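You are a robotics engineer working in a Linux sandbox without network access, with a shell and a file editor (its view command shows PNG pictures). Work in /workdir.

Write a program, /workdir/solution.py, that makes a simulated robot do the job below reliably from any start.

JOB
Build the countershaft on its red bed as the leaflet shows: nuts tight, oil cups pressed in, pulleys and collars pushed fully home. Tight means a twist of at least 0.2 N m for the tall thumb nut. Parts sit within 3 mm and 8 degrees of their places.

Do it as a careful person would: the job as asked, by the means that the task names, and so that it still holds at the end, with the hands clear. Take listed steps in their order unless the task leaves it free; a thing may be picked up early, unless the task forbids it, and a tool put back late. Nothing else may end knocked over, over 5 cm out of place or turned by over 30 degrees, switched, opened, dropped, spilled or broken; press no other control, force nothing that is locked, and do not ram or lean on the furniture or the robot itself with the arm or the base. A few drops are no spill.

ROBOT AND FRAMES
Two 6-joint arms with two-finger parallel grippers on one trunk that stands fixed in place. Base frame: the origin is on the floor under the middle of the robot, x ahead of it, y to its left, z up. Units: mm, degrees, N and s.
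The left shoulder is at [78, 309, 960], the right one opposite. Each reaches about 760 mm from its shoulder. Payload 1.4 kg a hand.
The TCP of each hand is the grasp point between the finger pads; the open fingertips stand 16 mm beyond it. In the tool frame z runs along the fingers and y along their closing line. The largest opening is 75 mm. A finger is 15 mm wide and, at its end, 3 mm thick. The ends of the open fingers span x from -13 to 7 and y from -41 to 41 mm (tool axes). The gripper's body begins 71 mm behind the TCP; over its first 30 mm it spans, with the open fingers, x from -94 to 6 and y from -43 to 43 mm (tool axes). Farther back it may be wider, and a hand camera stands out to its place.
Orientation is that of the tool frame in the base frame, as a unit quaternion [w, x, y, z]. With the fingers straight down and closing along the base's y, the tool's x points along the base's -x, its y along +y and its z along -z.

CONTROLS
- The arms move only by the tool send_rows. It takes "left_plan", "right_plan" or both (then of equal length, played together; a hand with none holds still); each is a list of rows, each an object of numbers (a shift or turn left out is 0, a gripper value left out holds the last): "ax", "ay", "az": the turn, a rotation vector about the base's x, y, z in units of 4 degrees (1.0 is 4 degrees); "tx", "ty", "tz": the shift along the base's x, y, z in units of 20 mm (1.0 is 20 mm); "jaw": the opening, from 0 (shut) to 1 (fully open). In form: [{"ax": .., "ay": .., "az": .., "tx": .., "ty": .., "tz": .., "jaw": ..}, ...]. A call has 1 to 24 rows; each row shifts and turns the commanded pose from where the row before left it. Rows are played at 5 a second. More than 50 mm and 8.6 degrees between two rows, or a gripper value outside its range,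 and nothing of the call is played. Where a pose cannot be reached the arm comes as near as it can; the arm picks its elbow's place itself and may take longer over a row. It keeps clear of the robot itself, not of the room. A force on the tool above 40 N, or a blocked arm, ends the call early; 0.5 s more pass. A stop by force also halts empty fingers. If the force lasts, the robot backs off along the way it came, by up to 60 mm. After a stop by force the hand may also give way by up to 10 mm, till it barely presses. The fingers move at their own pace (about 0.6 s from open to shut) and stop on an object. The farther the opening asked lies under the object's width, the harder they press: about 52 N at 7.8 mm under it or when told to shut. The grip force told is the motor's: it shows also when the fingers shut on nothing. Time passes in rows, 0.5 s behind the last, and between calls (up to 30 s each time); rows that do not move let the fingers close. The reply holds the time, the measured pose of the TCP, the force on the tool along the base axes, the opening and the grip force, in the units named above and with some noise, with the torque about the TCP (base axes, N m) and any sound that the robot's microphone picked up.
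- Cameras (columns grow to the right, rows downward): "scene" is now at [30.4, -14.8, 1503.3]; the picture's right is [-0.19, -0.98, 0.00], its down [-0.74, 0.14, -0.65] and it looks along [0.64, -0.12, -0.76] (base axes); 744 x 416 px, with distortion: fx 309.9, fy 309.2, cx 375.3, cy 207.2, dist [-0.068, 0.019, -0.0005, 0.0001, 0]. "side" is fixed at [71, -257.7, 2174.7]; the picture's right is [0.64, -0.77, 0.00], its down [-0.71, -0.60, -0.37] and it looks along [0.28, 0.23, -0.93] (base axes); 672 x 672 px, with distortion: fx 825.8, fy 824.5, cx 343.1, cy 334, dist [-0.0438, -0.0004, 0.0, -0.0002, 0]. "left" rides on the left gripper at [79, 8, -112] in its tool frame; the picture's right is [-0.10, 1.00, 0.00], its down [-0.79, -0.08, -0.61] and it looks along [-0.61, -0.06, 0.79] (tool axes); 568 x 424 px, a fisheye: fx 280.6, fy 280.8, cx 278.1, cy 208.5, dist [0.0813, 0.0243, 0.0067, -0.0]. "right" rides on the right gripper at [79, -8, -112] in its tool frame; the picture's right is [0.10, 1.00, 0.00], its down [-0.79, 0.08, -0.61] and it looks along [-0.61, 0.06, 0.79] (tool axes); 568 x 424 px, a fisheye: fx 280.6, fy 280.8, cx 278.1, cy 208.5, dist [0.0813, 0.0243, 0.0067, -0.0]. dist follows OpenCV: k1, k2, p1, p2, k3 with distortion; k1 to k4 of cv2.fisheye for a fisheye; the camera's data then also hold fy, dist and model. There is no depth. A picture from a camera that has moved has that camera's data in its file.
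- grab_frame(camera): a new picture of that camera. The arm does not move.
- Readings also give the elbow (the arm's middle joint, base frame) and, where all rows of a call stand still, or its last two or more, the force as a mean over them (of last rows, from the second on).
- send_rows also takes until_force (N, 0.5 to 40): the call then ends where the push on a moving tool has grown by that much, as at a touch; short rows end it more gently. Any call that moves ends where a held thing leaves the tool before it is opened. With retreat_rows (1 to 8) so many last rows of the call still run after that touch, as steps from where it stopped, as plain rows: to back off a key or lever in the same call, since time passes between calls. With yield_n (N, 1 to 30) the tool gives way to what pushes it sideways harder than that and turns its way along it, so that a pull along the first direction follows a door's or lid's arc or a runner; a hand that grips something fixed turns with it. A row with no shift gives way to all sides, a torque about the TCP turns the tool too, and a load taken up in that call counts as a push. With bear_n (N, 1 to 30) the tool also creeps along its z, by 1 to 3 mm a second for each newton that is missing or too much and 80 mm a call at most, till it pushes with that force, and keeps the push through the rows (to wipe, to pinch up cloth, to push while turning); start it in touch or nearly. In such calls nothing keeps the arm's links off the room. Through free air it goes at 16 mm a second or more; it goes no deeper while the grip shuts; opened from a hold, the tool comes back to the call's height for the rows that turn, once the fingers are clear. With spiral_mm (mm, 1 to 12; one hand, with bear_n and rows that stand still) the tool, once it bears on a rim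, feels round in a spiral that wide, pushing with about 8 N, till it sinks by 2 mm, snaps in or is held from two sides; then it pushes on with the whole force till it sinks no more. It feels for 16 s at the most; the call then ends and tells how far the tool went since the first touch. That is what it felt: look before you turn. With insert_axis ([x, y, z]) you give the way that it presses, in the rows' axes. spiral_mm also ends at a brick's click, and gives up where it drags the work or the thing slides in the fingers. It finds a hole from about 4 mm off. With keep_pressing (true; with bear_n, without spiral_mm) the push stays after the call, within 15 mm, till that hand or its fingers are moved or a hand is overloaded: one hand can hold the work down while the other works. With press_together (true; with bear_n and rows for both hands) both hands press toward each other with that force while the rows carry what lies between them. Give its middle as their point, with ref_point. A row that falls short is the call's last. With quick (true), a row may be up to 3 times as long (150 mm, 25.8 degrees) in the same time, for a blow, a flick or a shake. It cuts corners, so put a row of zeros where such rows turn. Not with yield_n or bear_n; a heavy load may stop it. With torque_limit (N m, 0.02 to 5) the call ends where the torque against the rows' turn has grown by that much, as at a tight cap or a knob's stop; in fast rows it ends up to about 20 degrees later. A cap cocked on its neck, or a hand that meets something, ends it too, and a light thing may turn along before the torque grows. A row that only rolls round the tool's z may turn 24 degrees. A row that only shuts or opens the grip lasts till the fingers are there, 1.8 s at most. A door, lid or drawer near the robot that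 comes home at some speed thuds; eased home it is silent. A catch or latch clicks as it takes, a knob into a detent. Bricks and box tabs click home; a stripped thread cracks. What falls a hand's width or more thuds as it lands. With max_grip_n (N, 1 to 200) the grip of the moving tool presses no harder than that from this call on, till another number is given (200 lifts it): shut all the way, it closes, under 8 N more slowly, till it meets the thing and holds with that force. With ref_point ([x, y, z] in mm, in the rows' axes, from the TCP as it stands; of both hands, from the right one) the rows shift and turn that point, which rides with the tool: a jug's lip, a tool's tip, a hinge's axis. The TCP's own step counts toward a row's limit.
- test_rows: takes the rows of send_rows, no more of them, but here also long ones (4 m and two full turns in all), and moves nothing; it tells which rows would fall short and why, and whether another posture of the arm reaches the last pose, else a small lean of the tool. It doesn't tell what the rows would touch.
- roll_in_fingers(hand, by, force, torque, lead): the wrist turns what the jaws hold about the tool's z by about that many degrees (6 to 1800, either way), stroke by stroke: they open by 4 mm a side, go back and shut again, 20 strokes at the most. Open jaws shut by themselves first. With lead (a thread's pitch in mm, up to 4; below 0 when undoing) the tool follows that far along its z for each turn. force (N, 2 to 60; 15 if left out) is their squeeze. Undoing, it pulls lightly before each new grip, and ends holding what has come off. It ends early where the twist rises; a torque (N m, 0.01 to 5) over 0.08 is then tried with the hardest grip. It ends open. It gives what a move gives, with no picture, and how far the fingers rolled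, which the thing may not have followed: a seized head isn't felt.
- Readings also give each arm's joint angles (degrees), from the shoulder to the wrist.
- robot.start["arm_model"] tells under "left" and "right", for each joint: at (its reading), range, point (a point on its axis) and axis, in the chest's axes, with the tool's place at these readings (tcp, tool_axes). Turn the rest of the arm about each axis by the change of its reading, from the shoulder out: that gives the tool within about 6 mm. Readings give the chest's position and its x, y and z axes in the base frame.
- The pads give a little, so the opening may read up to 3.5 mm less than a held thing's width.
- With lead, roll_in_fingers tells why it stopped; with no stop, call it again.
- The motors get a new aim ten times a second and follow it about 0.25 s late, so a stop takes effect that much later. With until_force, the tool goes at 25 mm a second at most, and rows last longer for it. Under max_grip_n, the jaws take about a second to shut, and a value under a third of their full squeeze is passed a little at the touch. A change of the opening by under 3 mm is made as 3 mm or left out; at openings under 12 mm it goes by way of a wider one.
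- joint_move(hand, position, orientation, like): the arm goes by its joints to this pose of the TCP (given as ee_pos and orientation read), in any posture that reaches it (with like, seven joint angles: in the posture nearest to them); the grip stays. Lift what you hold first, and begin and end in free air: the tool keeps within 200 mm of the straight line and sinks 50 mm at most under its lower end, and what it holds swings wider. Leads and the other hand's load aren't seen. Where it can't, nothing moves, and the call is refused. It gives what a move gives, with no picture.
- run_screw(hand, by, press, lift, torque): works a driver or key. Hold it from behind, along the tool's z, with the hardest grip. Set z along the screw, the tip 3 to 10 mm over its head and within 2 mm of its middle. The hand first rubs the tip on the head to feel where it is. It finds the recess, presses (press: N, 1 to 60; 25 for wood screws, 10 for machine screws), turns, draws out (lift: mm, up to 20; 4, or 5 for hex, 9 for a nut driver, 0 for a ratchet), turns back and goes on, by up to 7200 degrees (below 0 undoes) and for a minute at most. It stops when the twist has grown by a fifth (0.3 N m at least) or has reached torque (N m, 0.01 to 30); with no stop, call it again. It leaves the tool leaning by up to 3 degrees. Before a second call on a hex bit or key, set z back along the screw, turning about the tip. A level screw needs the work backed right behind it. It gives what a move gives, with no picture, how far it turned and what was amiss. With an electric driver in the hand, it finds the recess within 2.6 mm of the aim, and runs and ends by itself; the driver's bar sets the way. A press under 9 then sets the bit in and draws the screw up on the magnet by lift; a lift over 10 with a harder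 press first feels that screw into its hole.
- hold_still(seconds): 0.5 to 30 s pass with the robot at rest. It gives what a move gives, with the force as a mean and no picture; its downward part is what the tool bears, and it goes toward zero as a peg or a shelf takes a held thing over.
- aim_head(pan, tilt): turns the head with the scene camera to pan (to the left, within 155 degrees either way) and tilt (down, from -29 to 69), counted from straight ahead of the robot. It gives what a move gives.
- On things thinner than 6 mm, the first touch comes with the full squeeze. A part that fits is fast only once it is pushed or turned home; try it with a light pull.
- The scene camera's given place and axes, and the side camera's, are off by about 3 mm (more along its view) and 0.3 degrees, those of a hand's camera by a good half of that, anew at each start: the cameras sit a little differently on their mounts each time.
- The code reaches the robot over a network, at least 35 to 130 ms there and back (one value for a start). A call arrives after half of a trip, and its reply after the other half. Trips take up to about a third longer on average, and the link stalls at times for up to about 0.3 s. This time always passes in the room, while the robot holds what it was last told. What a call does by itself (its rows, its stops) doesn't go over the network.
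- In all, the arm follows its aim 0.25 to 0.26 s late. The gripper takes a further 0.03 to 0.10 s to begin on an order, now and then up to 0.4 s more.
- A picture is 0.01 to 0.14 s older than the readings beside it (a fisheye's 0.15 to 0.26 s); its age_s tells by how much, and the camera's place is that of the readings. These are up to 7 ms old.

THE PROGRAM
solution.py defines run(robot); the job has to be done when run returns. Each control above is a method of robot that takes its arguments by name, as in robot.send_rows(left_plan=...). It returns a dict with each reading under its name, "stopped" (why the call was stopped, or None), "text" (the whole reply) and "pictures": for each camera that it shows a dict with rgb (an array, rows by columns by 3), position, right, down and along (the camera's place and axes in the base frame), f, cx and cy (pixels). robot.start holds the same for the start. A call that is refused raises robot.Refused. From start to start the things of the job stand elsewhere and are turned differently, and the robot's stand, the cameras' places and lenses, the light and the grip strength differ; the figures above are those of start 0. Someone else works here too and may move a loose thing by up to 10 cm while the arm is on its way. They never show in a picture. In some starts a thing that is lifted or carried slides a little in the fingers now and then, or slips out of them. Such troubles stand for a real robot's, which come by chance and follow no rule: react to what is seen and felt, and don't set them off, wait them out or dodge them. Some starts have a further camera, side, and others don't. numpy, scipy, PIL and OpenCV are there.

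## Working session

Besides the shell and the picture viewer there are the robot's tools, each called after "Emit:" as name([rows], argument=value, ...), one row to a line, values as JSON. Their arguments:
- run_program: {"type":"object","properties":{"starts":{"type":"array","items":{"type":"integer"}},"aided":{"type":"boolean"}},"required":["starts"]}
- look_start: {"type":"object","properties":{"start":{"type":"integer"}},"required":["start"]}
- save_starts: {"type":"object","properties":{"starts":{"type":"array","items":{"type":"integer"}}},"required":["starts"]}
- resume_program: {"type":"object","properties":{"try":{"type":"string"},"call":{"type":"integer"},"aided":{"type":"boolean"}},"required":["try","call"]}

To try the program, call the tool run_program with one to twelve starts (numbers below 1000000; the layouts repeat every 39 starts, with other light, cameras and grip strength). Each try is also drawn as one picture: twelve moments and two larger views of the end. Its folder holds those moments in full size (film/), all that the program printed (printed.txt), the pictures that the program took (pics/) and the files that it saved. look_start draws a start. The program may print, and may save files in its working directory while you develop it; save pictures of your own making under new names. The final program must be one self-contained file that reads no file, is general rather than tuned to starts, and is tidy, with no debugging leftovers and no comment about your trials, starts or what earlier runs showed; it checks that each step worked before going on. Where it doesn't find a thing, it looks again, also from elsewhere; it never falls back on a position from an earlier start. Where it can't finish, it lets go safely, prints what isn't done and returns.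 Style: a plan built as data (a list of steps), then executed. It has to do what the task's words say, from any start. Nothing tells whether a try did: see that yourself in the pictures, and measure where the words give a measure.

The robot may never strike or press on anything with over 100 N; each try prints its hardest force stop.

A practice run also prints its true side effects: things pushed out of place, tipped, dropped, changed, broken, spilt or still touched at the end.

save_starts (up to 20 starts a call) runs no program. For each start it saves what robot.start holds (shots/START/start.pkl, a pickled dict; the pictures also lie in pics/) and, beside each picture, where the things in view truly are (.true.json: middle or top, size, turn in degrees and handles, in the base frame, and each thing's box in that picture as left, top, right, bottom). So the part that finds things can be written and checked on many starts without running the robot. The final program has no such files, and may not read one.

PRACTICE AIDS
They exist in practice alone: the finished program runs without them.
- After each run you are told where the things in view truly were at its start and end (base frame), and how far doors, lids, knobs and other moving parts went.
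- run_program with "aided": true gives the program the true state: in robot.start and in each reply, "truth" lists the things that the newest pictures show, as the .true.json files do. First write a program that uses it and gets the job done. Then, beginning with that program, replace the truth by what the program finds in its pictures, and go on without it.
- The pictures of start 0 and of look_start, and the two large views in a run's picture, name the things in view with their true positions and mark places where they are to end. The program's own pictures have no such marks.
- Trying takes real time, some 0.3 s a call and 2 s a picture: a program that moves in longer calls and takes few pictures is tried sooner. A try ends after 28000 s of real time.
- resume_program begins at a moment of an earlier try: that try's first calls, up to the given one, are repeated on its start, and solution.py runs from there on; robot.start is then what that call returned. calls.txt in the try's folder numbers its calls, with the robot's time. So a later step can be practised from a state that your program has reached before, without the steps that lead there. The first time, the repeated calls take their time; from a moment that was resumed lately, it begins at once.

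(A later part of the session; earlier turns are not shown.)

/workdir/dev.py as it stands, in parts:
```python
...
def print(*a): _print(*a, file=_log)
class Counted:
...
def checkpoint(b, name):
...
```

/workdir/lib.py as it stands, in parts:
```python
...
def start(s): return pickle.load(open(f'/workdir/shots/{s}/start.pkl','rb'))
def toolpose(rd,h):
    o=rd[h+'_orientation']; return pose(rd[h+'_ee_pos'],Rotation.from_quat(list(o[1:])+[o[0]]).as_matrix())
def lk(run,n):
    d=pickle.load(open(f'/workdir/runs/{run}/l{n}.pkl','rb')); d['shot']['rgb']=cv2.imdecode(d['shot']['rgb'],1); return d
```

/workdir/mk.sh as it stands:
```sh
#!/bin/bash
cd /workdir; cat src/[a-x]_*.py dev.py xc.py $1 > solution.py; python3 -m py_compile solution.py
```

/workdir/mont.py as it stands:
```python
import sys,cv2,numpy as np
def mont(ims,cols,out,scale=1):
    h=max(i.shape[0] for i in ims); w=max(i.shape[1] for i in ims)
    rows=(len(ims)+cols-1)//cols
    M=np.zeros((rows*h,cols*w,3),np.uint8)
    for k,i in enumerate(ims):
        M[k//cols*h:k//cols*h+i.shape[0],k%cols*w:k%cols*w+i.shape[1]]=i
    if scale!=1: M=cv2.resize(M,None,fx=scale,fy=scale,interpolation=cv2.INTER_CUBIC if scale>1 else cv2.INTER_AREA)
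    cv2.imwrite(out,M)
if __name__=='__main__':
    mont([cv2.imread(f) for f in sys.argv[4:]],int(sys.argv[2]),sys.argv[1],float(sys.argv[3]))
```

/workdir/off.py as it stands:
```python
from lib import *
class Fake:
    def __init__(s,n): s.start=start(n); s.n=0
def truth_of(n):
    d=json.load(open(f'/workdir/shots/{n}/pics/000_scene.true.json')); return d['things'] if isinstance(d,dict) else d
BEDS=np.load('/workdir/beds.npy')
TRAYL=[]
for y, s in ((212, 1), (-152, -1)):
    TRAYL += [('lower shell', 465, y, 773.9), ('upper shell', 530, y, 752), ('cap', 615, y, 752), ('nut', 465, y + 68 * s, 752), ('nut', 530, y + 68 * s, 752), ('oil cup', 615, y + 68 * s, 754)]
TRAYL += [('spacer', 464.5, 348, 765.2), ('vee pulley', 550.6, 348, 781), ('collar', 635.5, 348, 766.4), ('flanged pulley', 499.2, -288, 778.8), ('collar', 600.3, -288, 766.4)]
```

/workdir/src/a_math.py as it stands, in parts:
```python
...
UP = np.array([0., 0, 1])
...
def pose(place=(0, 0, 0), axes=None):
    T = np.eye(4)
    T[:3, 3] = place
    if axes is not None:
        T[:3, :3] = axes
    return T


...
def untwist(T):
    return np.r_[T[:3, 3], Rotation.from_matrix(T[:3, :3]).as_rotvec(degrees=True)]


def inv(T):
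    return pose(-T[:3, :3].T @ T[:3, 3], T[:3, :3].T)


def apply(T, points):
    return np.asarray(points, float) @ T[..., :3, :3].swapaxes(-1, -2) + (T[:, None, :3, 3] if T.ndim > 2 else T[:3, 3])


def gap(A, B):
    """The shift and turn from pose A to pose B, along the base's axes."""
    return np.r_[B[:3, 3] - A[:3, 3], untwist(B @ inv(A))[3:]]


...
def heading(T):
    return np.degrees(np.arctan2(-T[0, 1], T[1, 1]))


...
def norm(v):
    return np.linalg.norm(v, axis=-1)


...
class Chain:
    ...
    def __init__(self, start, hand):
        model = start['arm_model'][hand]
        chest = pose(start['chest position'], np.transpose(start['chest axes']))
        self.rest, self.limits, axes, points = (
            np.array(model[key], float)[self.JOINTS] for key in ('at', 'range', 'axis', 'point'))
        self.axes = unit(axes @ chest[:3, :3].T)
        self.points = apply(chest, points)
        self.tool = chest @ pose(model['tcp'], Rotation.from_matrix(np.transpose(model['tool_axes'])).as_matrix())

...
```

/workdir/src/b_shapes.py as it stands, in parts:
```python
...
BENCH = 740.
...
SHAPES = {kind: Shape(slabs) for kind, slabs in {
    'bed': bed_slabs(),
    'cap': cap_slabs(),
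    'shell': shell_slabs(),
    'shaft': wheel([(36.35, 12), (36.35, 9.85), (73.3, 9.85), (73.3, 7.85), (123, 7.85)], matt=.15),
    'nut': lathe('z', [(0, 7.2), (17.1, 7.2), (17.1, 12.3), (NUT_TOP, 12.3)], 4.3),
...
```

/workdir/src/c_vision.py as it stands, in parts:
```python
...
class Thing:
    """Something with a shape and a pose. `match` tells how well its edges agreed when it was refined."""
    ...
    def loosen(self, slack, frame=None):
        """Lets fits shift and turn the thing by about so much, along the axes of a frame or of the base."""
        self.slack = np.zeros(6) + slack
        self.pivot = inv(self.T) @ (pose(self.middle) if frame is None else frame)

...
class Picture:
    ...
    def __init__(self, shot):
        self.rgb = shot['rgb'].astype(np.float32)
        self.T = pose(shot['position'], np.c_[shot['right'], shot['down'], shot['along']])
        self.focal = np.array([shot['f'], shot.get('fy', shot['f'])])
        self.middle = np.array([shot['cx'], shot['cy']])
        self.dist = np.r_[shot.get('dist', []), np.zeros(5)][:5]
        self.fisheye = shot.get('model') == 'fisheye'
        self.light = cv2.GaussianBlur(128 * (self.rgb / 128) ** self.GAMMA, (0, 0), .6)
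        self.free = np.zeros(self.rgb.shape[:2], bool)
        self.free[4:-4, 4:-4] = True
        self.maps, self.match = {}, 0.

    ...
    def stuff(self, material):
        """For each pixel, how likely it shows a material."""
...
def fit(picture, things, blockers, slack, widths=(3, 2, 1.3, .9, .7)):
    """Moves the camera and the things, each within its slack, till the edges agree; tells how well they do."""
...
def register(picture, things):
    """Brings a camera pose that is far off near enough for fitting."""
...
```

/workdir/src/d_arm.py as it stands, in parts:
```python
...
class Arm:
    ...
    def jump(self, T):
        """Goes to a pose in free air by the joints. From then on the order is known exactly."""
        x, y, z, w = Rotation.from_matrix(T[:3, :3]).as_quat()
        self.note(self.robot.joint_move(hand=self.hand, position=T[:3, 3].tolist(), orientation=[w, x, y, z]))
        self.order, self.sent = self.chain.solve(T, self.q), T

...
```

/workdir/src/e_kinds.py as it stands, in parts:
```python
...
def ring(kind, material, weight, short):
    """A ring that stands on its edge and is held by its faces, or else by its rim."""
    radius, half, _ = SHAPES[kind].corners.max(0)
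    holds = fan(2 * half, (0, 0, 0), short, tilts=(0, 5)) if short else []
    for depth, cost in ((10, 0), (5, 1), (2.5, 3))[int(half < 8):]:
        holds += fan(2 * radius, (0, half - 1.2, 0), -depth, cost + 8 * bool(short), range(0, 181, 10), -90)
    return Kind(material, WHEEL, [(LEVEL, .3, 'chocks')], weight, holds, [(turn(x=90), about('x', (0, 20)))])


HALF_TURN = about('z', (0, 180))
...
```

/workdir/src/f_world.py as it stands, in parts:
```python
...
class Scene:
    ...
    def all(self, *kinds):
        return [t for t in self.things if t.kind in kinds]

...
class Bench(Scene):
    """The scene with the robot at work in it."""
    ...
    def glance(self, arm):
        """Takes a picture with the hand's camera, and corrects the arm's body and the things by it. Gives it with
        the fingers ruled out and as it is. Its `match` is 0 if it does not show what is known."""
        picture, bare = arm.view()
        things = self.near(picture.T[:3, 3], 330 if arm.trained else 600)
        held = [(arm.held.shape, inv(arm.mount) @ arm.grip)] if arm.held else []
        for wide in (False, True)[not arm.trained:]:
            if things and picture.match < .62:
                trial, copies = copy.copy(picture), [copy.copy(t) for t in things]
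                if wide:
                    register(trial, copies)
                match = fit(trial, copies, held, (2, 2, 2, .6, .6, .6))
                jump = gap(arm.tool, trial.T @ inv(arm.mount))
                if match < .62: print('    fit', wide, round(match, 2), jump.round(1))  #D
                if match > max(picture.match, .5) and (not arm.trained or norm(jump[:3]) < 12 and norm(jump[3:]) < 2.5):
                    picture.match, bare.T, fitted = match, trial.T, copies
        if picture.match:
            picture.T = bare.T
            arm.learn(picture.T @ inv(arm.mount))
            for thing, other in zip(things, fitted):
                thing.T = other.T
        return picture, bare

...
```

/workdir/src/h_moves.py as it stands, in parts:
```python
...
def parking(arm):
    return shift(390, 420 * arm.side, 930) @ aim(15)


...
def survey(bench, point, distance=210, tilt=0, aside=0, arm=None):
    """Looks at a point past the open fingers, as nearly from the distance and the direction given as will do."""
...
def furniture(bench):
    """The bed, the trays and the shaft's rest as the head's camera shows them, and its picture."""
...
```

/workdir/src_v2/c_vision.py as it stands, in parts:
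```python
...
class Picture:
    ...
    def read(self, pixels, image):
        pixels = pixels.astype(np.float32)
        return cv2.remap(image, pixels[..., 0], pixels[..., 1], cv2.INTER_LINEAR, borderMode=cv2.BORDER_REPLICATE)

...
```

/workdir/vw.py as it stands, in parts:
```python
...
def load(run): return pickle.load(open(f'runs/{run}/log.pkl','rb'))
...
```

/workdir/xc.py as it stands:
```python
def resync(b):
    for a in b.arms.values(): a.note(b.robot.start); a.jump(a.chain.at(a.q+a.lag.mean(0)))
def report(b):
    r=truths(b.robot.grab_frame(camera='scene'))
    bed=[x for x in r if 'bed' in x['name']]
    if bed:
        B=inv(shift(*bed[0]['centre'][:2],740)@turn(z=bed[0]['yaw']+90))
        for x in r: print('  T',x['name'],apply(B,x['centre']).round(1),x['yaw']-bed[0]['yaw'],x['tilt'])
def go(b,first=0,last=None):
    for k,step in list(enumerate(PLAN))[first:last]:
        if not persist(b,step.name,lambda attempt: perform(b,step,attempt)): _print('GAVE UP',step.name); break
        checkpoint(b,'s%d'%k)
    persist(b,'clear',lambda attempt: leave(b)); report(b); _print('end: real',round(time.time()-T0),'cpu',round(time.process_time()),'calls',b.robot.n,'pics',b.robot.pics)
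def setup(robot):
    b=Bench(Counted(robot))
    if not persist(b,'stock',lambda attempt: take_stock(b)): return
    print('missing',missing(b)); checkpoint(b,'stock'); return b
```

View /workdir/v/m.jpg

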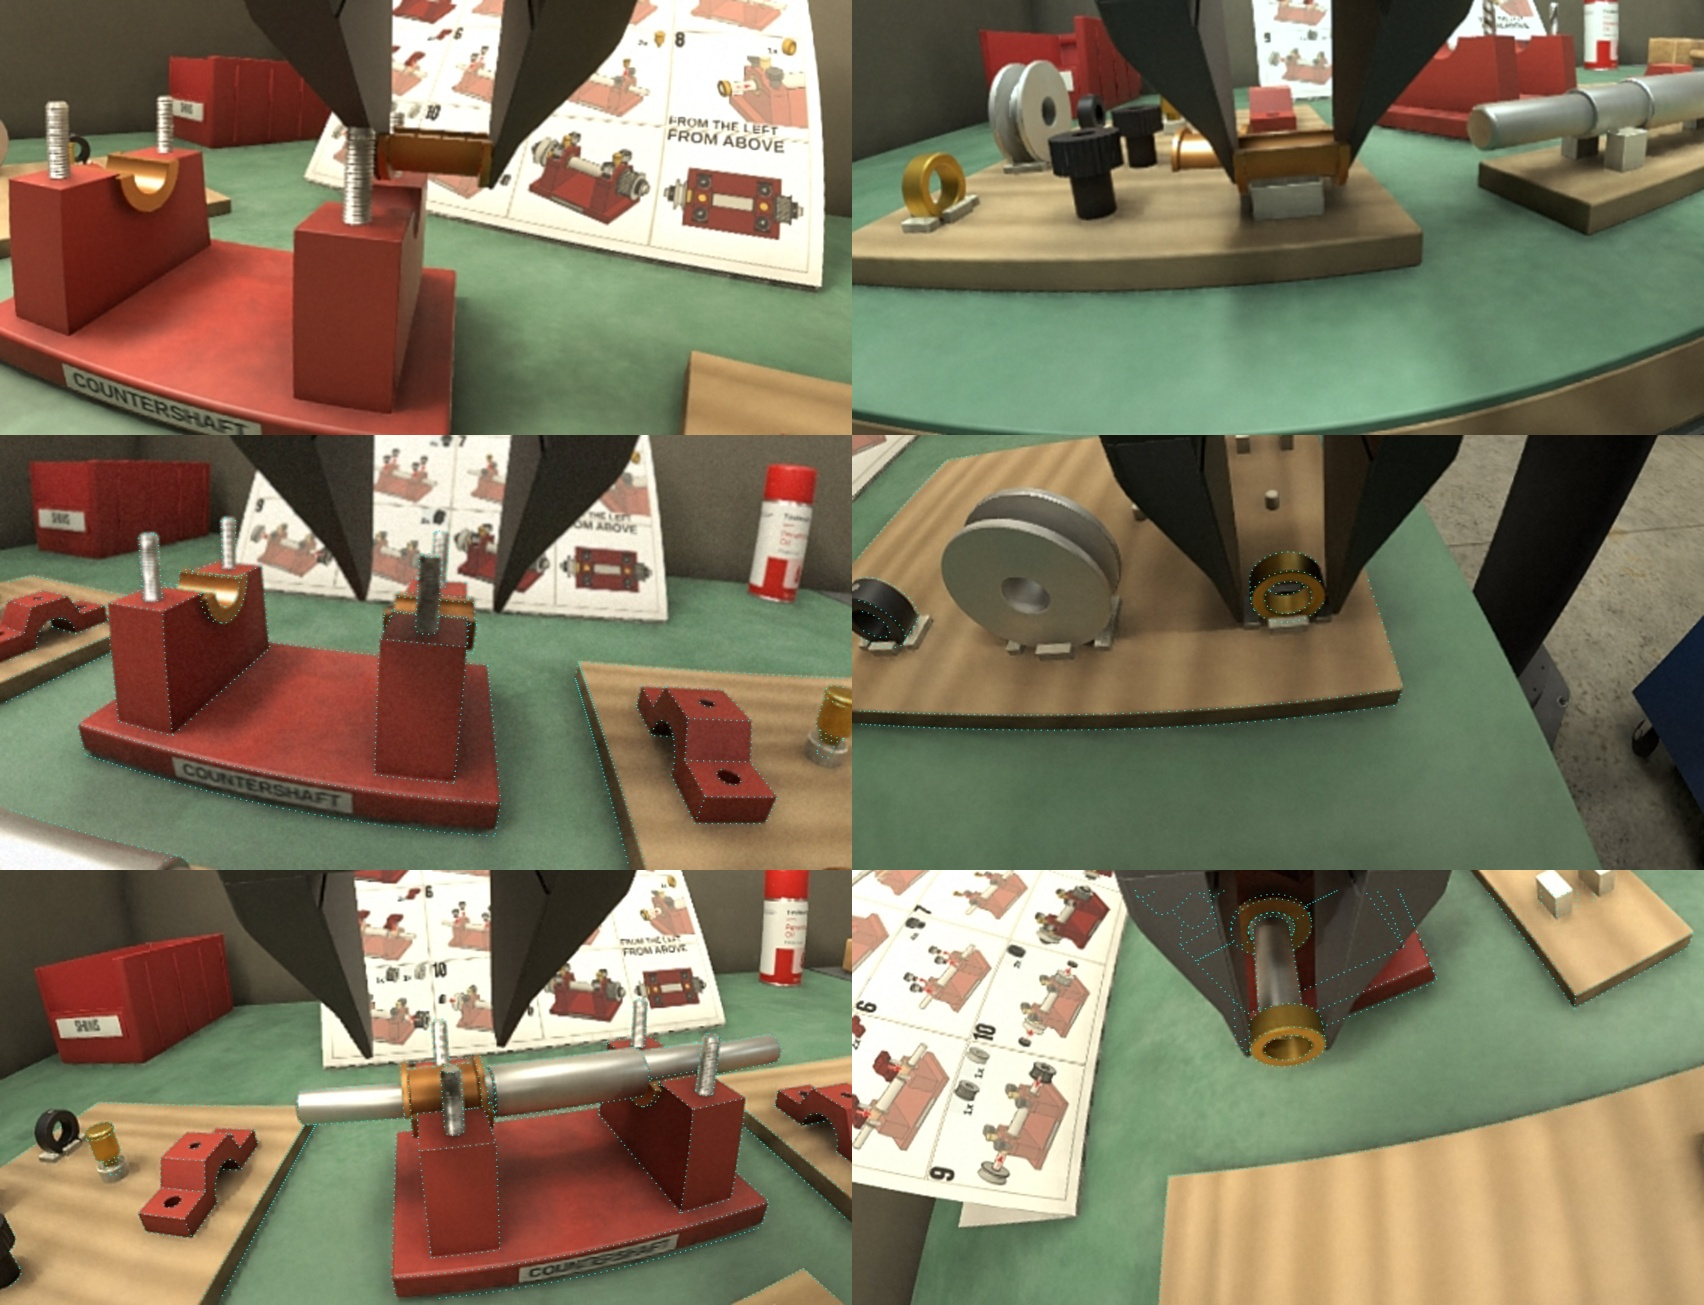

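```bash
cd /workdir && cat > t4.py <<'EOF'
from off import *
import pickle
np.set_printoptions(precision=2, suppress=True, linewidth=200)
for n in (5,6,7,8,16,19,20,21):
    d = pickle.load(open(f'runs/030_start25/l{n}.pkl','rb'))
    print(n,'q',d['q'],'order-q',d['order']-d['q'],'tool',d['tool'][:3,3],'read',d['reply']['right_ee_pos'], d['reply']['right_force'], 'carried', d['held'] and apply(d['tool']@d['held'][1],SHAPES['shell'].centre))
    print('   bed',[ (t[1][:3,3],heading(t[1])) for t in d['things'] if t[0]=='bed'])
EOF
cat lib.py | head -20; python3 t4.py; ls runs; grep -l -i "pulley\|spacer" x[1-7].py; cat x5.py | head -70
```

```text
import glob,pickle,json,sys
exec(''.join(open(f).read() for f in sorted(glob.glob('/workdir/src/[a-x]_*.py'))))
from mont import mont
np.set_printoptions(precision=2,suppress=True,linewidth=200)
def start(s): return pickle.load(open(f'/workdir/shots/{s}/start.pkl','rb'))
def toolpose(rd,h):
    o=rd[h+'_orientation']; return pose(rd[h+'_ee_pos'],Rotation.from_quat(list(o[1:])+[o[0]]).as_matrix())
def lk(run,n):
    d=pickle.load(open(f'/workdir/runs/{run}/l{n}.pkl','rb')); d['shot']['rgb']=cv2.imdecode(d['shot']['rgb'],1); return d
5 q [23.71 52.59 48.66 53.97 90.68  2.31] order-q [ 0.22  0.53 -0.03  0.05  0.27 -0.  ] tool [555.19 -83.91 896.04] read [556.7, -82.0, 894.8] [-3.8, -1.2, 0.1] carried None
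   bed [(array([632.54,  35.94, 740.  ]), np.float64(29.001656252012914))]
6 q [35.43 50.32 61.1  47.08 93.31  9.  ] order-q [ 0.21 -0.44  0.09 -0.15  0.26  0.34] tool [485.3    6.76 858.71] read [485.9, -0.3, 855.3] [1.1, 0.1, 0.3] carried None
   bed [(array([632.59,  36.41, 740.  ]), np.float64(28.90400772660724))]
7 q [ 8.79 55.56 49.85 73.16 90.48  6.07] order-q [-0.33  0.58 -0.27  0.66 -0.43 -0.39] tool [ 507.51 -223.15  859.98] read [506.2, -227.7, 860.7] [-1.2, 0.3, -0.2] carried None
   bed [(array([632.42,  36.16, 740.  ]), np.float64(28.947121394187803))]
8 q [ 7.5  54.02 55.7  49.31 91.81  5.01] order-q [-0.16 -1.05  0.58 -0.5   0.46 -0.1 ] tool [ 586.59 -228.03  854.42] read [585.1, -232.3, 848.8] [2.2, 0.9, 0.0] carried None
   bed [(array([631.97,  36.03, 740.  ]), np.float64(28.994720253895363))]
16 q [ 26.31  27.16 133.07 -20.52 109.98  20.97] order-q [ 0.16  0.76  0.64 -0.89  0.03  0.29] tool [ 431.25 -154.2   792.11] read [437.9, -160.0, 778.2] [0.3, 0.3, 0.5] carried None
   bed [(array([632.28,  37.3 , 740.  ]), np.float64(28.947826144430735))]
19 q [ 24.49  28.17 127.29 -16.3  108.69  19.8 ] order-q [ 0.22 -1.01 -0.77  0.22  0.4  -0.15] tool [ 458.45 -153.94  800.78] read [462.1, -159.8, 789.0] [0.0, 0.3, -2.0] carried [ 468.99 -153.96  793.8 ]
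   bed [(array([632.23,  37.24, 740.  ]), np.float64(29.00826740636829))]
20 q [23.37 71.91 36.07 28.25 85.32 -1.71] order-q [ 0.44  0.73  0.88 -1.36 -0.23  0.44] tool [653.21 -24.29 831.65] read [657.9, -28.3, 819.8] [0.1, 0.4, -0.4] carried [662.29 -18.95 824.81]
   bed [(array([632.27,  37.16, 740.  ]), np.float64(29.08952893963641))]
21 q [ 24.18  32.03 127.7  -19.99 108.51  20.12] order-q [-0.44  0.63  0.23 -1.14  0.3   0.08] tool [ 456.85 -154.32  779.93] read [461.0, -162.0, 767.6] [0.1, -0.5, -0.4] carried [ 467.3  -154.36  772.97]
   bed [(array([632.27,  37.16, 740.  ]), np.float64(29.08952893963641))]
003_start5
004_start0
005_start0
006_start0
007_start0
008_start0
009_start0
010_start0
011_start0
011_start101
011_start202
012_start0
013_start0
013_start1
013_start2
014_start0
014_start1
014_start2
015_start0
015_start1
015_start2
016_start0
017_start0
018_start0
019_start0
020_start0
021_start0
022_start0
023_start2
024_start2
025_start2
026_start2
027_start2
028_start1
028_start2
028_start22
028_start25
029_start1
029_start22
029_start25
029_start7
030_start1
030_start2
030_start22
030_start25
x6.py
def sweep(a,N):
    best=None
    for t in range(24,58,3):
        ok=[th for th in range(-120,121,5) if (lambda e: e is not None and e>-2.5)(ease(a,N@turn(z=th)@pinch((3,0,19.5),aim(t))))]
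        if ok and (best is None or min(ok[-1]-ok[0],100)-t>best[0]): best=(min(ok[-1]-ok[0],100)-t,t,ok[0],ok[-1])
    _,t,lo,hi=best; mid=(lo+hi)/2; h=min(hi-mid,50); return t,mid-h,mid+h
def run(robot):
    t0=time.time(); b=restore(robot,'/workdir/runs/017_start0/nut2.ck'); a=b.arms['left']
    stud=lambda z:b.bed.T@shift(-30,55,z); t,lo,hi=30,-72.5,27.5
    print(a.lag)
    def yaw():
        r=b.robot.grab_frame(camera='left')['truth']; r=r['things'] if isinstance(r,dict) else r
        return [x['yaw'] for x in r if 'nut' in x['name'] and x['centre'][2]>800]
    H=lambda z,th:stud(z)@turn(z=th)@pinch((3,0,19.5),aim(t))
    def arc_(z,A,B,stops):
        n=int(abs(A-B)/7.5)+1; goals=[H(z,th) for th in np.linspace(A,B,n+1)[1:]]
        path=[a.joints]
        for g in goals: path.append(a.body.solve(g,path[-1]))
        o=a.lead(path); i=0
        for j in stops or [n]:
            a.send(o[i:j]+o[j-1:j]); i=j
            print('  ',j,'off',gap(goals[j-1],a.tool)[:3].round(1),'dq',(a.joints-path[j]).round(1),'lag',(a.order-a.q).round(1),'q',a.q[1:4].round(1))
    print(yaw()); a.jaws(0,200)
    for th in np.arange(hi,hi-60,-6.): arc_(78,th,th-6,None); print(yaw(),a.reply['left_torque'])
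    a.jaws(40); print(yaw()); a.move(shift(z=30)@a.tool,H(108,hi))
    for stops in (None,None,range(1,15),(5,10,14)):
        arc_(108,hi,lo,stops); arc_(108,lo,hi,stops); print()
```

```bash
cd /workdir && cat > t4.py <<'EOF'
from off import *
import pickle
for n in (16,19,20,21):
    d = lk('030_start25',n); p=Picture(d['shot']); R=toolpose(d['reply'],'right')
    print(n, untwist(inv(R)@p.T))
    things=[Thing(k,T,0) for k,T,s,pv in d['things']]
    p.T=d['tool']@d['mount']; p.free[277:]=False
    near=[t for t in things if norm(t.middle-p.T[:3,3])<330+t.shape.radius]
    register(p,near); m=fit(p,near,[],(2,2,2,.6,.6,.6)); print('   ',m,gap(d['tool'],p.T@inv(d['mount'])), 'vs read', gap(R,p.T@inv(d['mount'])))
for n in (5,6,7,8,17,18,22,23,24,25,26,27,28,29,30,31,32,33,34):
    d = lk('030_start25',n); R=toolpose(d['reply'],'right'); print(n,d['q'].round(),gap(R,d['after']), d['pull'].round(1))
EOF
python3 t4.py; sed -n 70,78p runs/030_start25/calls.txt | cut -c1-200; cat x6.py | head -60
```

```text
16 [  78.92   -7.67 -113.21  -30.57  -27.79   81.09]
    0.655128403552834 [ 3.1   1.04 -1.74  0.25 -0.11  0.29] vs read [-3.55  6.84 12.17  0.4  -3.51  1.7 ]
19 [  79.03   -7.86 -113.08  -30.59  -27.83   81.05]
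    0.6806986412555668 [-0.06 -0.31  0.12  0.03  0.08 -0.1 ] vs read [-3.7   5.55 11.9   0.22 -3.42  1.71]
20 [  79.03   -7.9  -113.27  -30.58  -27.69   81.  ]
    0.7196963754449167 [ 9.64 -6.09 -5.52 -0.33  0.4  -0.77] vs read [ 4.95 -2.08  6.33 -0.1  -3.88  0.95]
21 [  79.13   -7.74 -113.1   -30.69  -27.76   80.97]
    0.657545888951377 [-0.09  0.31 -0.35 -0.01  0.03  0.02] vs read [-4.24  7.99 11.99  0.23 -3.52  2.12]
5 [24. 53. 49. 54. 91.  2.] [ 0.59  4.92  5.35  0.77 -3.87  1.65] [ 1.   0.9 -0.3  0.4  1.   0.2]
6 [35. 50. 61. 47. 93.  9.] [-1.12  8.78  5.59  1.41 -3.45  1.84] [ 1.  -0.5  0.2 -0.5  1.   1. ]
7 [ 9. 56. 50. 73. 90.  6.] [ 2.73  4.25  0.4   0.45 -3.95  1.84] [-1.   1.  -0.8  1.  -1.  -1. ]
8 [ 8. 54. 56. 49. 92.  5.] [-0.58  4.91  6.38 -0.04 -3.88  2.11] [-0.9 -1.   1.  -1.   1.  -0.4]
17 [ 25.  34. 128. -22. 109.  20.] [-4.3   7.75 11.97  0.29 -3.57  1.97] [-1.   1.  -0.9 -1.  -1.  -1. ]
18 [ 24.  34. 128. -23. 109.  20.] [-3.58  5.67 11.94  0.22 -3.49  1.72] [ 1.  -0.5 -0.4  0.5  1.  -0.5]
22 [18. 49. 60. 69. 91. 10.] [ 0.46  5.73  1.45  1.48 -3.84  1.91] [ 1.  1. -1.  1.  1.  1.]
23 [23. 48. 65. 65. 91. 13.] [ 0.29  7.41  1.48  1.54 -3.74  1.94] [ 1.  -0.7  1.  -1.   1.   1. ]
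24 [ 8. 48. 68. 68. 90.  5.] [ 1.15  4.99 -0.16  0.92 -4.3   2.06] [-1. -1.  1.  1. -1. -1.]
25 [ 26.  32.  97.  37. 115.  54.] [-2.14  8.24  5.73  1.05 -3.11  1.79] [ 1. -1.  1. -1.  1.  1.]
26 [20. 53. 59. 52. 93. 11.] [-1.68  8.07  5.28  0.75 -3.95  2.12] [-1.  1. -1.  1. -1. -1.]
27 [ 6. 54. 57. 58. 91.  5.] [ 0.68  4.2   3.85  0.27 -3.97  2.1 ] [-1.   0.8 -1.   1.  -1.  -1. ]
28 [36. 59. 47. 69. 93. 19.] [ 0.63  9.    1.39  2.06 -3.31  1.84] [ 1.   0.9 -0.5  0.9  1.   1. ]
29 [32. 60. 47. 52. 97. 17.] [-1.46  9.53  5.13  1.34 -3.32  2.04] [-1.   1.   0.7 -1.   1.  -1. ]
30 [18. 54. 62. 34. 96. 10.] [-2.95  6.91  8.57  0.07 -3.78  2.  ] [-1.  -1.   0.1 -1.  -1.  -1. ]
31 [-9. 48. 67. 68. 90. -2.] [ 1.21  0.98 -1.66  0.06 -4.26  2.16] [-0.7 -1.   1.   1.  -1.  -1. ]
32 [ 6. 56. 54. 43. 92.  5.] [-0.29  0.74  7.09 -0.46 -3.8   1.67] [ 1.   1.  -0.3 -0.4  1.   1. ]
33 [-7. 53. 58. 58. 89. -2.] [-0.11  1.14  2.42 -0.27 -3.93  2.29] [-1.  -1.  -0.2  1.  -1.  -0.8]
34 [ 29.  56.  59.  31. 101.  15.] [-3.02  6.11  8.73  0.6  -3.65  1.83] [ 1.   0.8  1.  -1.   1.   0.8]
70 111.3 s send_rows
71 111.3 s grab_frame
72 113.3 s send_rows
73 116.3 s send_rows
74 117.7 s send_rows
75 117.8 s grab_frame
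76 119.8 s send_rows
77 122.6 s send_rows
78 124.4 s send_rows
def run(robot):
    b=restore(robot,'/workdir/runs/015_start0/cap.ck'); resync(b)
    for kind,side,half,home in (('spacer',1,5,78.4),('flanged pulley',-1,14.8,88.2)):
        a=b.arms['left' if side>0 else 'right']; end=lambda y:b.bed.T@turn(z=90-90*side)@shift(0,y,66); way=-end(0)[:3,1]
        p=find(b,kind,side); seat=lambda:end(124+half-6)
        a,hold=choose_hold(b,[a],p,seat(),-30*way); take(b,a,p,hold)
        try: peck(b,a,seat,way,6,force=3,tries=6)
        except Trouble as e: print(e); continue
        checkpoint(b,kind[:3])
        if side<0: break
        a.move(end(home+4)@inv(a.grip),pace=8,free=False); b.look(a); print(untwist(inv(end(home))@a.tool@a.grip),truth(b,a,kind[:3]))
        base=a.eased
        for F in (3,6,9,12,16,20,25):
            o=base+a.strain(F*way,(a.tool@a.grip)[:3,3]); a.send([(a.order+o)/2,o,o,o]); b.look(a)
            print(F,untwist(inv(end(home))@a.tool@a.grip),a.reply['left_force'],truth(b,a,kind[:3]),truth(b,a,'bed'))
        a.send([(a.order+a.q)/2,a.q,a.q]); b.look(a); let_go(b,a,end(home),back=-15*way+30*UP); park(b,a)
```

```bash
cd /workdir && for r in 016 018 019 020 021 022; do echo == $r; head -c 600 runs/${r}_start0/printed.txt | head -4; grep -c . runs/${r}_start0/printed.txt; done; grep -l -E "spa|flanged" runs/0[12]*_start0/printed.txt; ls runs/*/spa.ck runs/*/fla.ck
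```

```text
== 016
0
== 018
0
== 019
0.004 11.52 2.3040000000000003 [  0.7 -15.1   0.5   0.1  -2.5  -0.2   0. ]
0.0004 1.1520000000000001 0.23040000000000002 [0. 0. 0. 0. 0. 0. 0.]
0.006 17.28 3.456 [ -0.2 -13.4  -0.1   0.   -2.6  -0.2  -0.1]
0.014 40.32000000000001 8.064 [ -1.  -43.4   0.1   0.2  -7.5  -1.1  -0.1]
7
== 020
0
== 021
0
== 022
Traceback (most recent call last):
17
runs/022_start0/spa.ckls: cannot access 'runs/*/fla.ck': No such file or directory
```

```bash
cd /workdir && ls runs/022_start0 runs/021_start0 | head -70; cut -c1-220 runs/022_start0/log.txt | head -90
```

```text
runs/021_start0:
calls.txt
film
film.png
l59.pkl
l60.pkl
l61.pkl
l62.pkl
l63.pkl
l64.pkl
l65.pkl
l66.pkl
log.txt
o59.jpg
o60.jpg
o61.jpg
o62.jpg
o63.jpg
o64.jpg
o65.jpg
o66.jpg
pics
printed.txt
solution.py

runs/022_start0:
calls.txt
film
film.png
l59.pkl
l60.pkl
l61.pkl
l62.pkl
l63.pkl
l64.pkl
l65.pkl
l66.pkl
l67.pkl
l68.pkl
l69.pkl
l70.pkl
l71.pkl
l72.pkl
l73.pkl
l74.pkl
l75.pkl
l76.pkl
l77.pkl
log.txt
o59.jpg
o60.jpg
o61.jpg
o62.jpg
o63.jpg
o64.jpg
o65.jpg
o66.jpg
o67.jpg
o68.jpg
o69.jpg
o70.jpg
o71.jpg
o72.jpg
o73.jpg
o74.jpg
o75.jpg
o76.jpg
o77.jpg
pics
printed.txt
== spacer left score 10.0 z [-0.   -0.5  -0.87] y [ 1. -0. -0.] clear 6.0 3.0
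  look 59 c193 l m0.81 d [ 2.1 -0.8  1.2  0.3 -0.4 -0.1] p -1.0
  look 60 c195 l m0.75 d [-0.6 -0.5  0.1  0.1  0.2 -0. ] p -1.0
  take spacer True [ 0.9  0.1  0.2 -0.2 -0.3 -0.3] c 196
  look 61 c199 l m0.76 d [ 1.2  1.   0.3  0.  -0.  -0.2] p -1.0
  opening 24.6 52.6 hold off [ 0.   1.4  0.6 -0.6  0.3  0.6]
  lag [-0.27 -1.02 -0.81  0.42 -0.32 -0.19] pull [-1.   -1.   -1.    1.   -1.   -0.69] [-0.   -0.28 -0.15  0.13 -0.24 -0.  ] [-0.4, 0.6, -0.2]
  look 62 c201 l m0.81 d [-0.   0.2 -0.2 -0.1 -0.   0. ] p -1.0 held 0.89 [ 0.1 -0.1  0.2 -0.   1.  -0. ]
  look 63 c203 l m0.73 d [-3.6 -0.6 -1.5  0.2  0.7  0.1] p 1.0 held 0.81 [-0.1 -0.1  0.1 -0.   0.1 -0. ]
  landed 5.0 [-1.15  0.03  0.25]
  look 64 c206 l m0.73 d [ 1.3  0.   0.1 -0.3 -0.3  0.1] p 1.0 held 0.76 [-0.1 -0.   0.1 -0.   0.  -0. ]
  peck 0 -8.3 [-0.34  0.01 -0.7 ] part [-0.35 -8.34 -0.7  -0.68 -0.21 -0.67]
CHECKPOINT spa call 206 clock 264.6
  look 65 c208 l m0.72 d [-0.   0.2  0.4 -0.  -0.1  0.1] p 1.0 held 0.71 [ 0.1 -0.   0.2 -0.   0.  -0. ]
[-0.14  9.88 -1.18  0.85  0.04  0.41] [([589.0, 94.0, 806.0], -91.0, 12)]
  look 66 c210 l m0.72 d [ 0.1  0.2 -0.4  0.   0.1  0. ] p 1.0 held 0.55 [-0.   0.1  0.2 -0.   0.  -0. ]
3 [-0.48 -1.06 -1.34 -0.52 -0.34 -0.49] [1.3, -0.2, -2.6] [([589.0, 84.0, 806.0], -92.0, 12)] [([587.0, 4.0, 786.0], -92.0, 0)]
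  look 67 c212 l m0.72 d [ 0.3  0.7  0.1  0.  -0.   0.1] p 1.0 held 0.51 [ 0.   0.   0.2  0.  -0.   0. ]
6 [-0.34 -2.85 -1.55 -0.79 -0.28 -0.76] [0.4, 5.3, -2.3] [([589.0, 82.0, 806.0], -92.0, 12)] [([587.0, 4.0, 786.0], -92.0, 0)]
  look 68 c214 l m0.72 d [ 0.1  1.2 -0.2  0.1 -0.   0.1] p 1.0 held 0.44 [-0.   0.1  0.2  0.  -0.   0. ]
9 [-0.17 -3.07 -1.56 -0.77 -0.31 -0.81] [0.2, 6.8, -1.5] [([589.0, 82.0, 806.0], -92.0, 12)] [([587.0, 4.0, 786.0], -92.0, 0)]
  look 69 c216 l m0.71 d [ 0.4  0.7 -0.1  0.1 -0.   0.1] p 1.0 held 0.39 [-0.   0.1  0.2  0.  -0.   0. ]
12 [-0.01 -3.11 -1.72 -0.78 -0.31 -0.79] [1.3, 10.6, -1.6] [([589.0, 82.0, 806.0], -92.0, 12)] [([587.0, 4.0, 786.0], -92.0, 0)]
  look 70 c218 l m0.71 d [ 0.1  0.9 -0.4  0.2  0.   0.2] p 1.0 held 0.36 [-0.1  0.   0.1  0.   0.   0. ]
16 [ 0.2  -3.35 -1.86 -0.77 -0.26 -0.94] [2.0, 13.4, -2.5] [([589.0, 82.0, 806.0], -92.0, 12)] [([587.0, 4.0, 786.0], -92.0, 0)]
  look 71 c220 l m0.70 d [ 0.6  1.2  0.   0.1 -0.   0.1] p 1.0 held 0.43 [ 0.  -0.   0.2 -0.  -0.  -0. ]
20 [ 0.24 -3.51 -2.16 -0.73 -0.2  -0.9 ] [1.6, 17.4, 0.6] [([589.0, 82.0, 805.0], -92.0, 12)] [([587.0, 4.0, 786.0], -92.0, 0)]
  look 72 c222 l m0.71 d [ 0.5  1.3 -0.2  0.1 -0.   0.2] p 1.0 held 0.58 [ 0.1 -0.1  0.2 -0.  -0.  -0. ]
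25 [ 0.2  -3.6  -2.32 -0.8  -0.12 -0.91] [-2.3, 21.1, -1.8] [([589.0, 82.0, 806.0], -92.0, 12)] [([587.0, 4.0, 786.0], -92.0, 0)]
  look 73 c224 l m0.72 d [-2.3 -5.5  1.  -0.5  0.1 -0.4] p 1.0 held 0.63 [ 0.1 -0.1  0.2 -0.  -0.  -0. ]
  look 74 c228 l m0.69 d [-0.4 -1.  -0.3 -0.3 -0.  -0.3] p -1.0
  placed spacer 0.67 [-0.09  0.11 -0.79 -0.81  0.   -0.32]
== flanged pulley right score 10.0 z [ 0.34  0.   -0.94] y [-0.  1.  0.] clear 6.0 5.3
  look 75 c231 r m0.74 d [-0.7  0.4  0.8  0.  -0.1 -0.2] p -1.0
  look 76 c233 r m0.79 d [-0.   0.5 -0.   0.  -0.  -0. ] p -0.5
  take flanged pulley True [-1.1  0.8 -0.3  0.2  0.2  0.4] c 236
  look 77 c239 r m0.77 d [ 0.2 -0.3 -0.2 -0.1  0.  -0.1] p -0.9
  opening 30.0 52.6 hold off [-1.1 -0.1 -0.1 -0.4  0.2 -0.1]
   ! send_rows ['stopped in row 6 (right hand): the held thing left the tool; the commanded pose is now the measured one']
```

```bash
cd /workdir && python3 - <<'EOF'
import re
def sub(f,a,b,n=1):
    s=open(f).read(); assert s.count(a)>=1,(f,a); open(f,'w').write(s.replace(a,b) if n==0 else s.replace(a,b,n))
sub('src/a_math.py','''def apply(T, points):''','''def rigid(T):
    """A pose without the shear that rounding leaves in it."""
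    U, _, V = np.linalg.svd(T[:3, :3])
    return pose(T[:3, 3], U @ V)


def apply(T, points):''')
sub('src/a_math.py',"chest = pose(start['chest position'], np.transpose(start['chest axes']))","chest = rigid(pose(start['chest position'], np.transpose(start['chest axes'])))")
sub('src/a_math.py',"self.tool = chest @ pose(model['tcp'], Rotation.from_matrix(np.transpose(model['tool_axes'])).as_matrix())","self.tool = chest @ rigid(pose(model['tcp'], np.transpose(model['tool_axes'])))")
sub('src/c_vision.py',"self.slack = np.zeros(6) + slack\n        self.pivot = inv(self.T) @ (pose(self.middle) if frame is None else frame)","self.T, self.slack = rigid(self.T), np.zeros(6) + slack\n        self.pivot = rigid(inv(self.T) @ (pose(self.middle) if frame is None else frame))")
sub('src/c_vision.py',"self.T = pose(shot['position'], np.c_[shot['right'], shot['down'], shot['along']])","self.T = rigid(pose(shot['position'], np.c_[shot['right'], shot['down'], shot['along']]))")
sub('src/e_kinds.py',"((10, 0), (5, 1), (2.5, 3))[int(half < 8):]","((7, 0), (5, 1), (2.5, 3))")
EOF
grep -n "ring(" -A8 src/e_kinds.py | head -12
cat > t4.py <<'EOF'
from off import *
out=[]
for run,n,mat in (('030_start1',3,'steel'),('030_start1',4,'steel'),('030_start2',3,'brass'),('030_start2',4,'steel'),('030_start25',3,'black'),('030_start22',3,'black')):
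    d=lk(run,n); p=Picture(d['shot']); p.T=d['after']@d['mount']; p.free[277:]=False
    a=p.rgb[:290,:,::-1].astype(np.uint8); b=cv2.cvtColor((p.stuff(mat)[:290]*255).astype(np.uint8),cv2.COLOR_GRAY2BGR)
    out.append(np.hstack([a[::-1,::-1],b[::-1,::-1]]))
cv2.imwrite('v/m.jpg',np.hstack([np.vstack(out[:3]),np.vstack(out[3:])]))
EOF
python3 t4.py
```

```text
34:def ring(kind, material, weight, short):
35-    """A ring that stands on its edge and is held by its faces, or else by its rim."""
36-    radius, half, _ = SHAPES[kind].corners.max(0)
37-    holds = fan(2 * half, (0, 0, 0), short, tilts=(0, 5)) if short else []
38-    for depth, cost in ((7, 0), (5, 1), (2.5, 3)):
39-        holds += fan(2 * radius, (0, half - 1.2, 0), -depth, cost + 8 * bool(short), range(0, 181, 10), -90)
40-    return Kind(material, WHEEL, [(LEVEL, .3, 'chocks')], weight, holds, [(turn(x=90), about('x', (0, 20)))])
41-
42-
--
60:    'spacer': ring('spacer', 'brass', .3, None),
61:    'collar': ring('collar', 'black', .5, 9.8),
```

View /workdir/v/m.jpg

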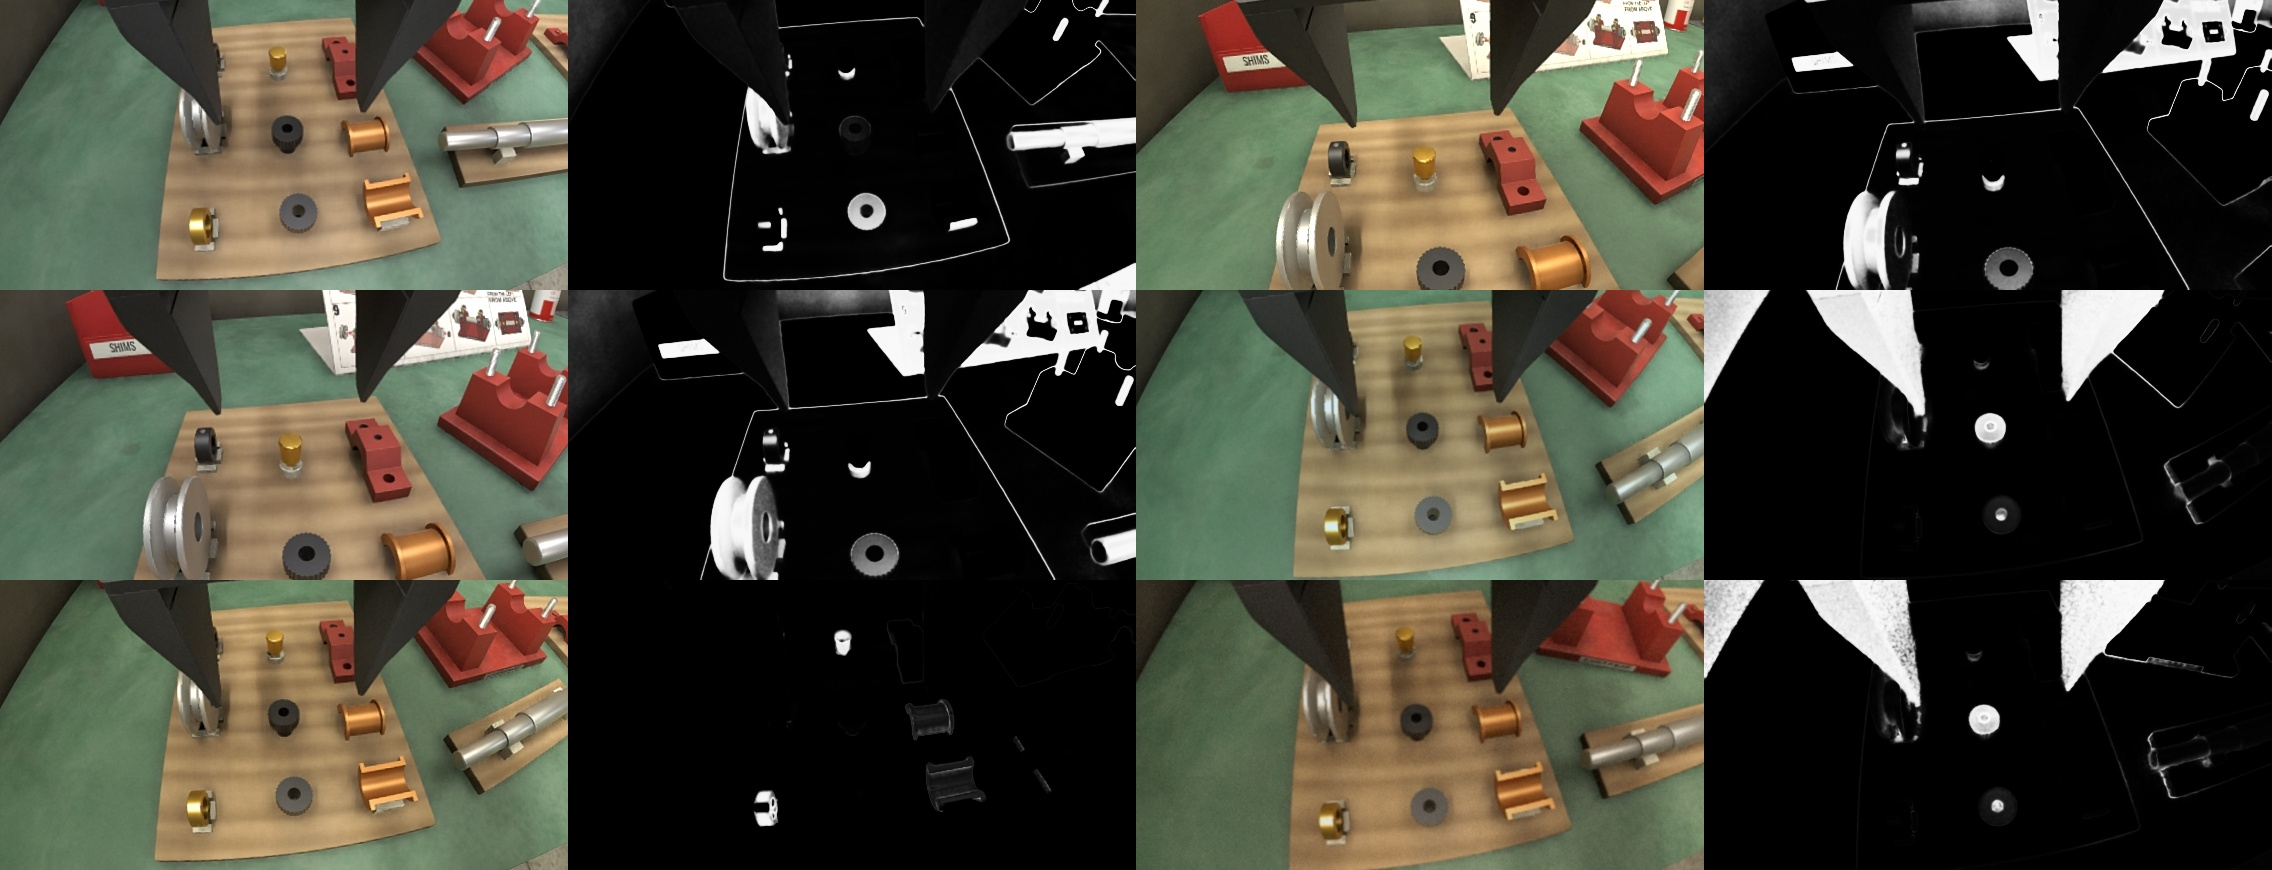

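```bash
cd /workdir && grep cand runs/030_start2/log.txt | head -24 | tail -12; python3 - <<'EOF'
def sub(f,a,b,n=1):
    s=open(f).read(); assert s.count(a)>=1,(f,a); open(f,'w').write(s.replace(a,b) if n==0 else s.replace(a,b,n))
sub('src/f_world.py',"(not arm.trained or norm(jump[:3]) < 12 and norm(jump[3:]) < 2.5)","(not arm.trained or norm(jump * np.repeat([1, 5], 3)) < 120 * (match - .4))")
EOF
cat > x10.py <<'EOF'
def run(robot):
    b=bench=Bench(Counted(robot))
    for arm in bench.arms.values(): arm.jump(parking(arm))
    bench.things=furniture(bench)[0].things
    bed = bench.placed['bed'] = bench.all('bed')[0]
    bed.T = max(bed.T @ HALF_TURN, key=lambda T: T[0, 0])
    for arm in bench.arms.values():
        front = np.mean([t.middle for t in bench.all('rest', 'bed') + bench.all('rest')], 0) * (1, 1, 0) + BENCH * UP
        for point, distance, tilt in ((bed.middle + (0, 90 * arm.side, -40), 300, 20), (front, 250, 25)):
            picture = survey(bench, point, distance, tilt, -10, arm)
            arm.trained |= picture.match > 0
        for tray in bench.all('tray'):
            if (tray.middle - bed.middle)[1] * arm.side > 0:
                for x,y,d,t,a in ((-45,0,270,25,0),(45,0,260,30,0),(20,40,250,25,-30),(-60,40,230,25,-30),(-20,0,260,20,30),(0,0,300,15,0)):
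                    survey(bench, tray.middle + (x, y*arm.side, 0), d, t, a, arm)
    checkpoint(b,'stock')
EOF
./mk.sh x10.py
```

```text
    cand shaft 1.51 [499.8  33.2 773.9] [-0.  0.  1.] 0 taken
    cand nut 1.49 [537.4 284.3 766.1] [-0. -0.  1.] 0 taken
    cand shell 1.48 [ 472.2 -148.6  764.7] [ 0. -0.  1.] 0 taken
    cand collar 1.37 [ 607.6 -284.8  767. ] [0. 0. 1.] 0 taken
    cand collar 1.33 [641.8 352.1 767. ] [ 0. -0.  1.] 0 taken
    cand oil cup 1.33 [622.1 284.1 768.8] [ 0. -0.  1.] 0 taken
    cand nut 1.32 [472.1 284.1 766.1] [-0. -0.  1.] 0 taken
    cand oil cup 1.28 [ 622.5 -217.   768.8] [ 0. -0.  1.] 0 taken
    cand flanged pulley 1.12 [643.3 -49.3 858.9] [-0.  0.  1.] 0 
    cand bed 1.57 [628.7  23.2 786. ] [ 0. -0.  1.] 0 taken
    cand tray 1.67 [ 576.7 -219.1  745.8] [ 0. -0.  1.] 0 taken
    cand tray 1.66 [577.  285.7 745.8] [0. 0. 1.] 0 taken
```

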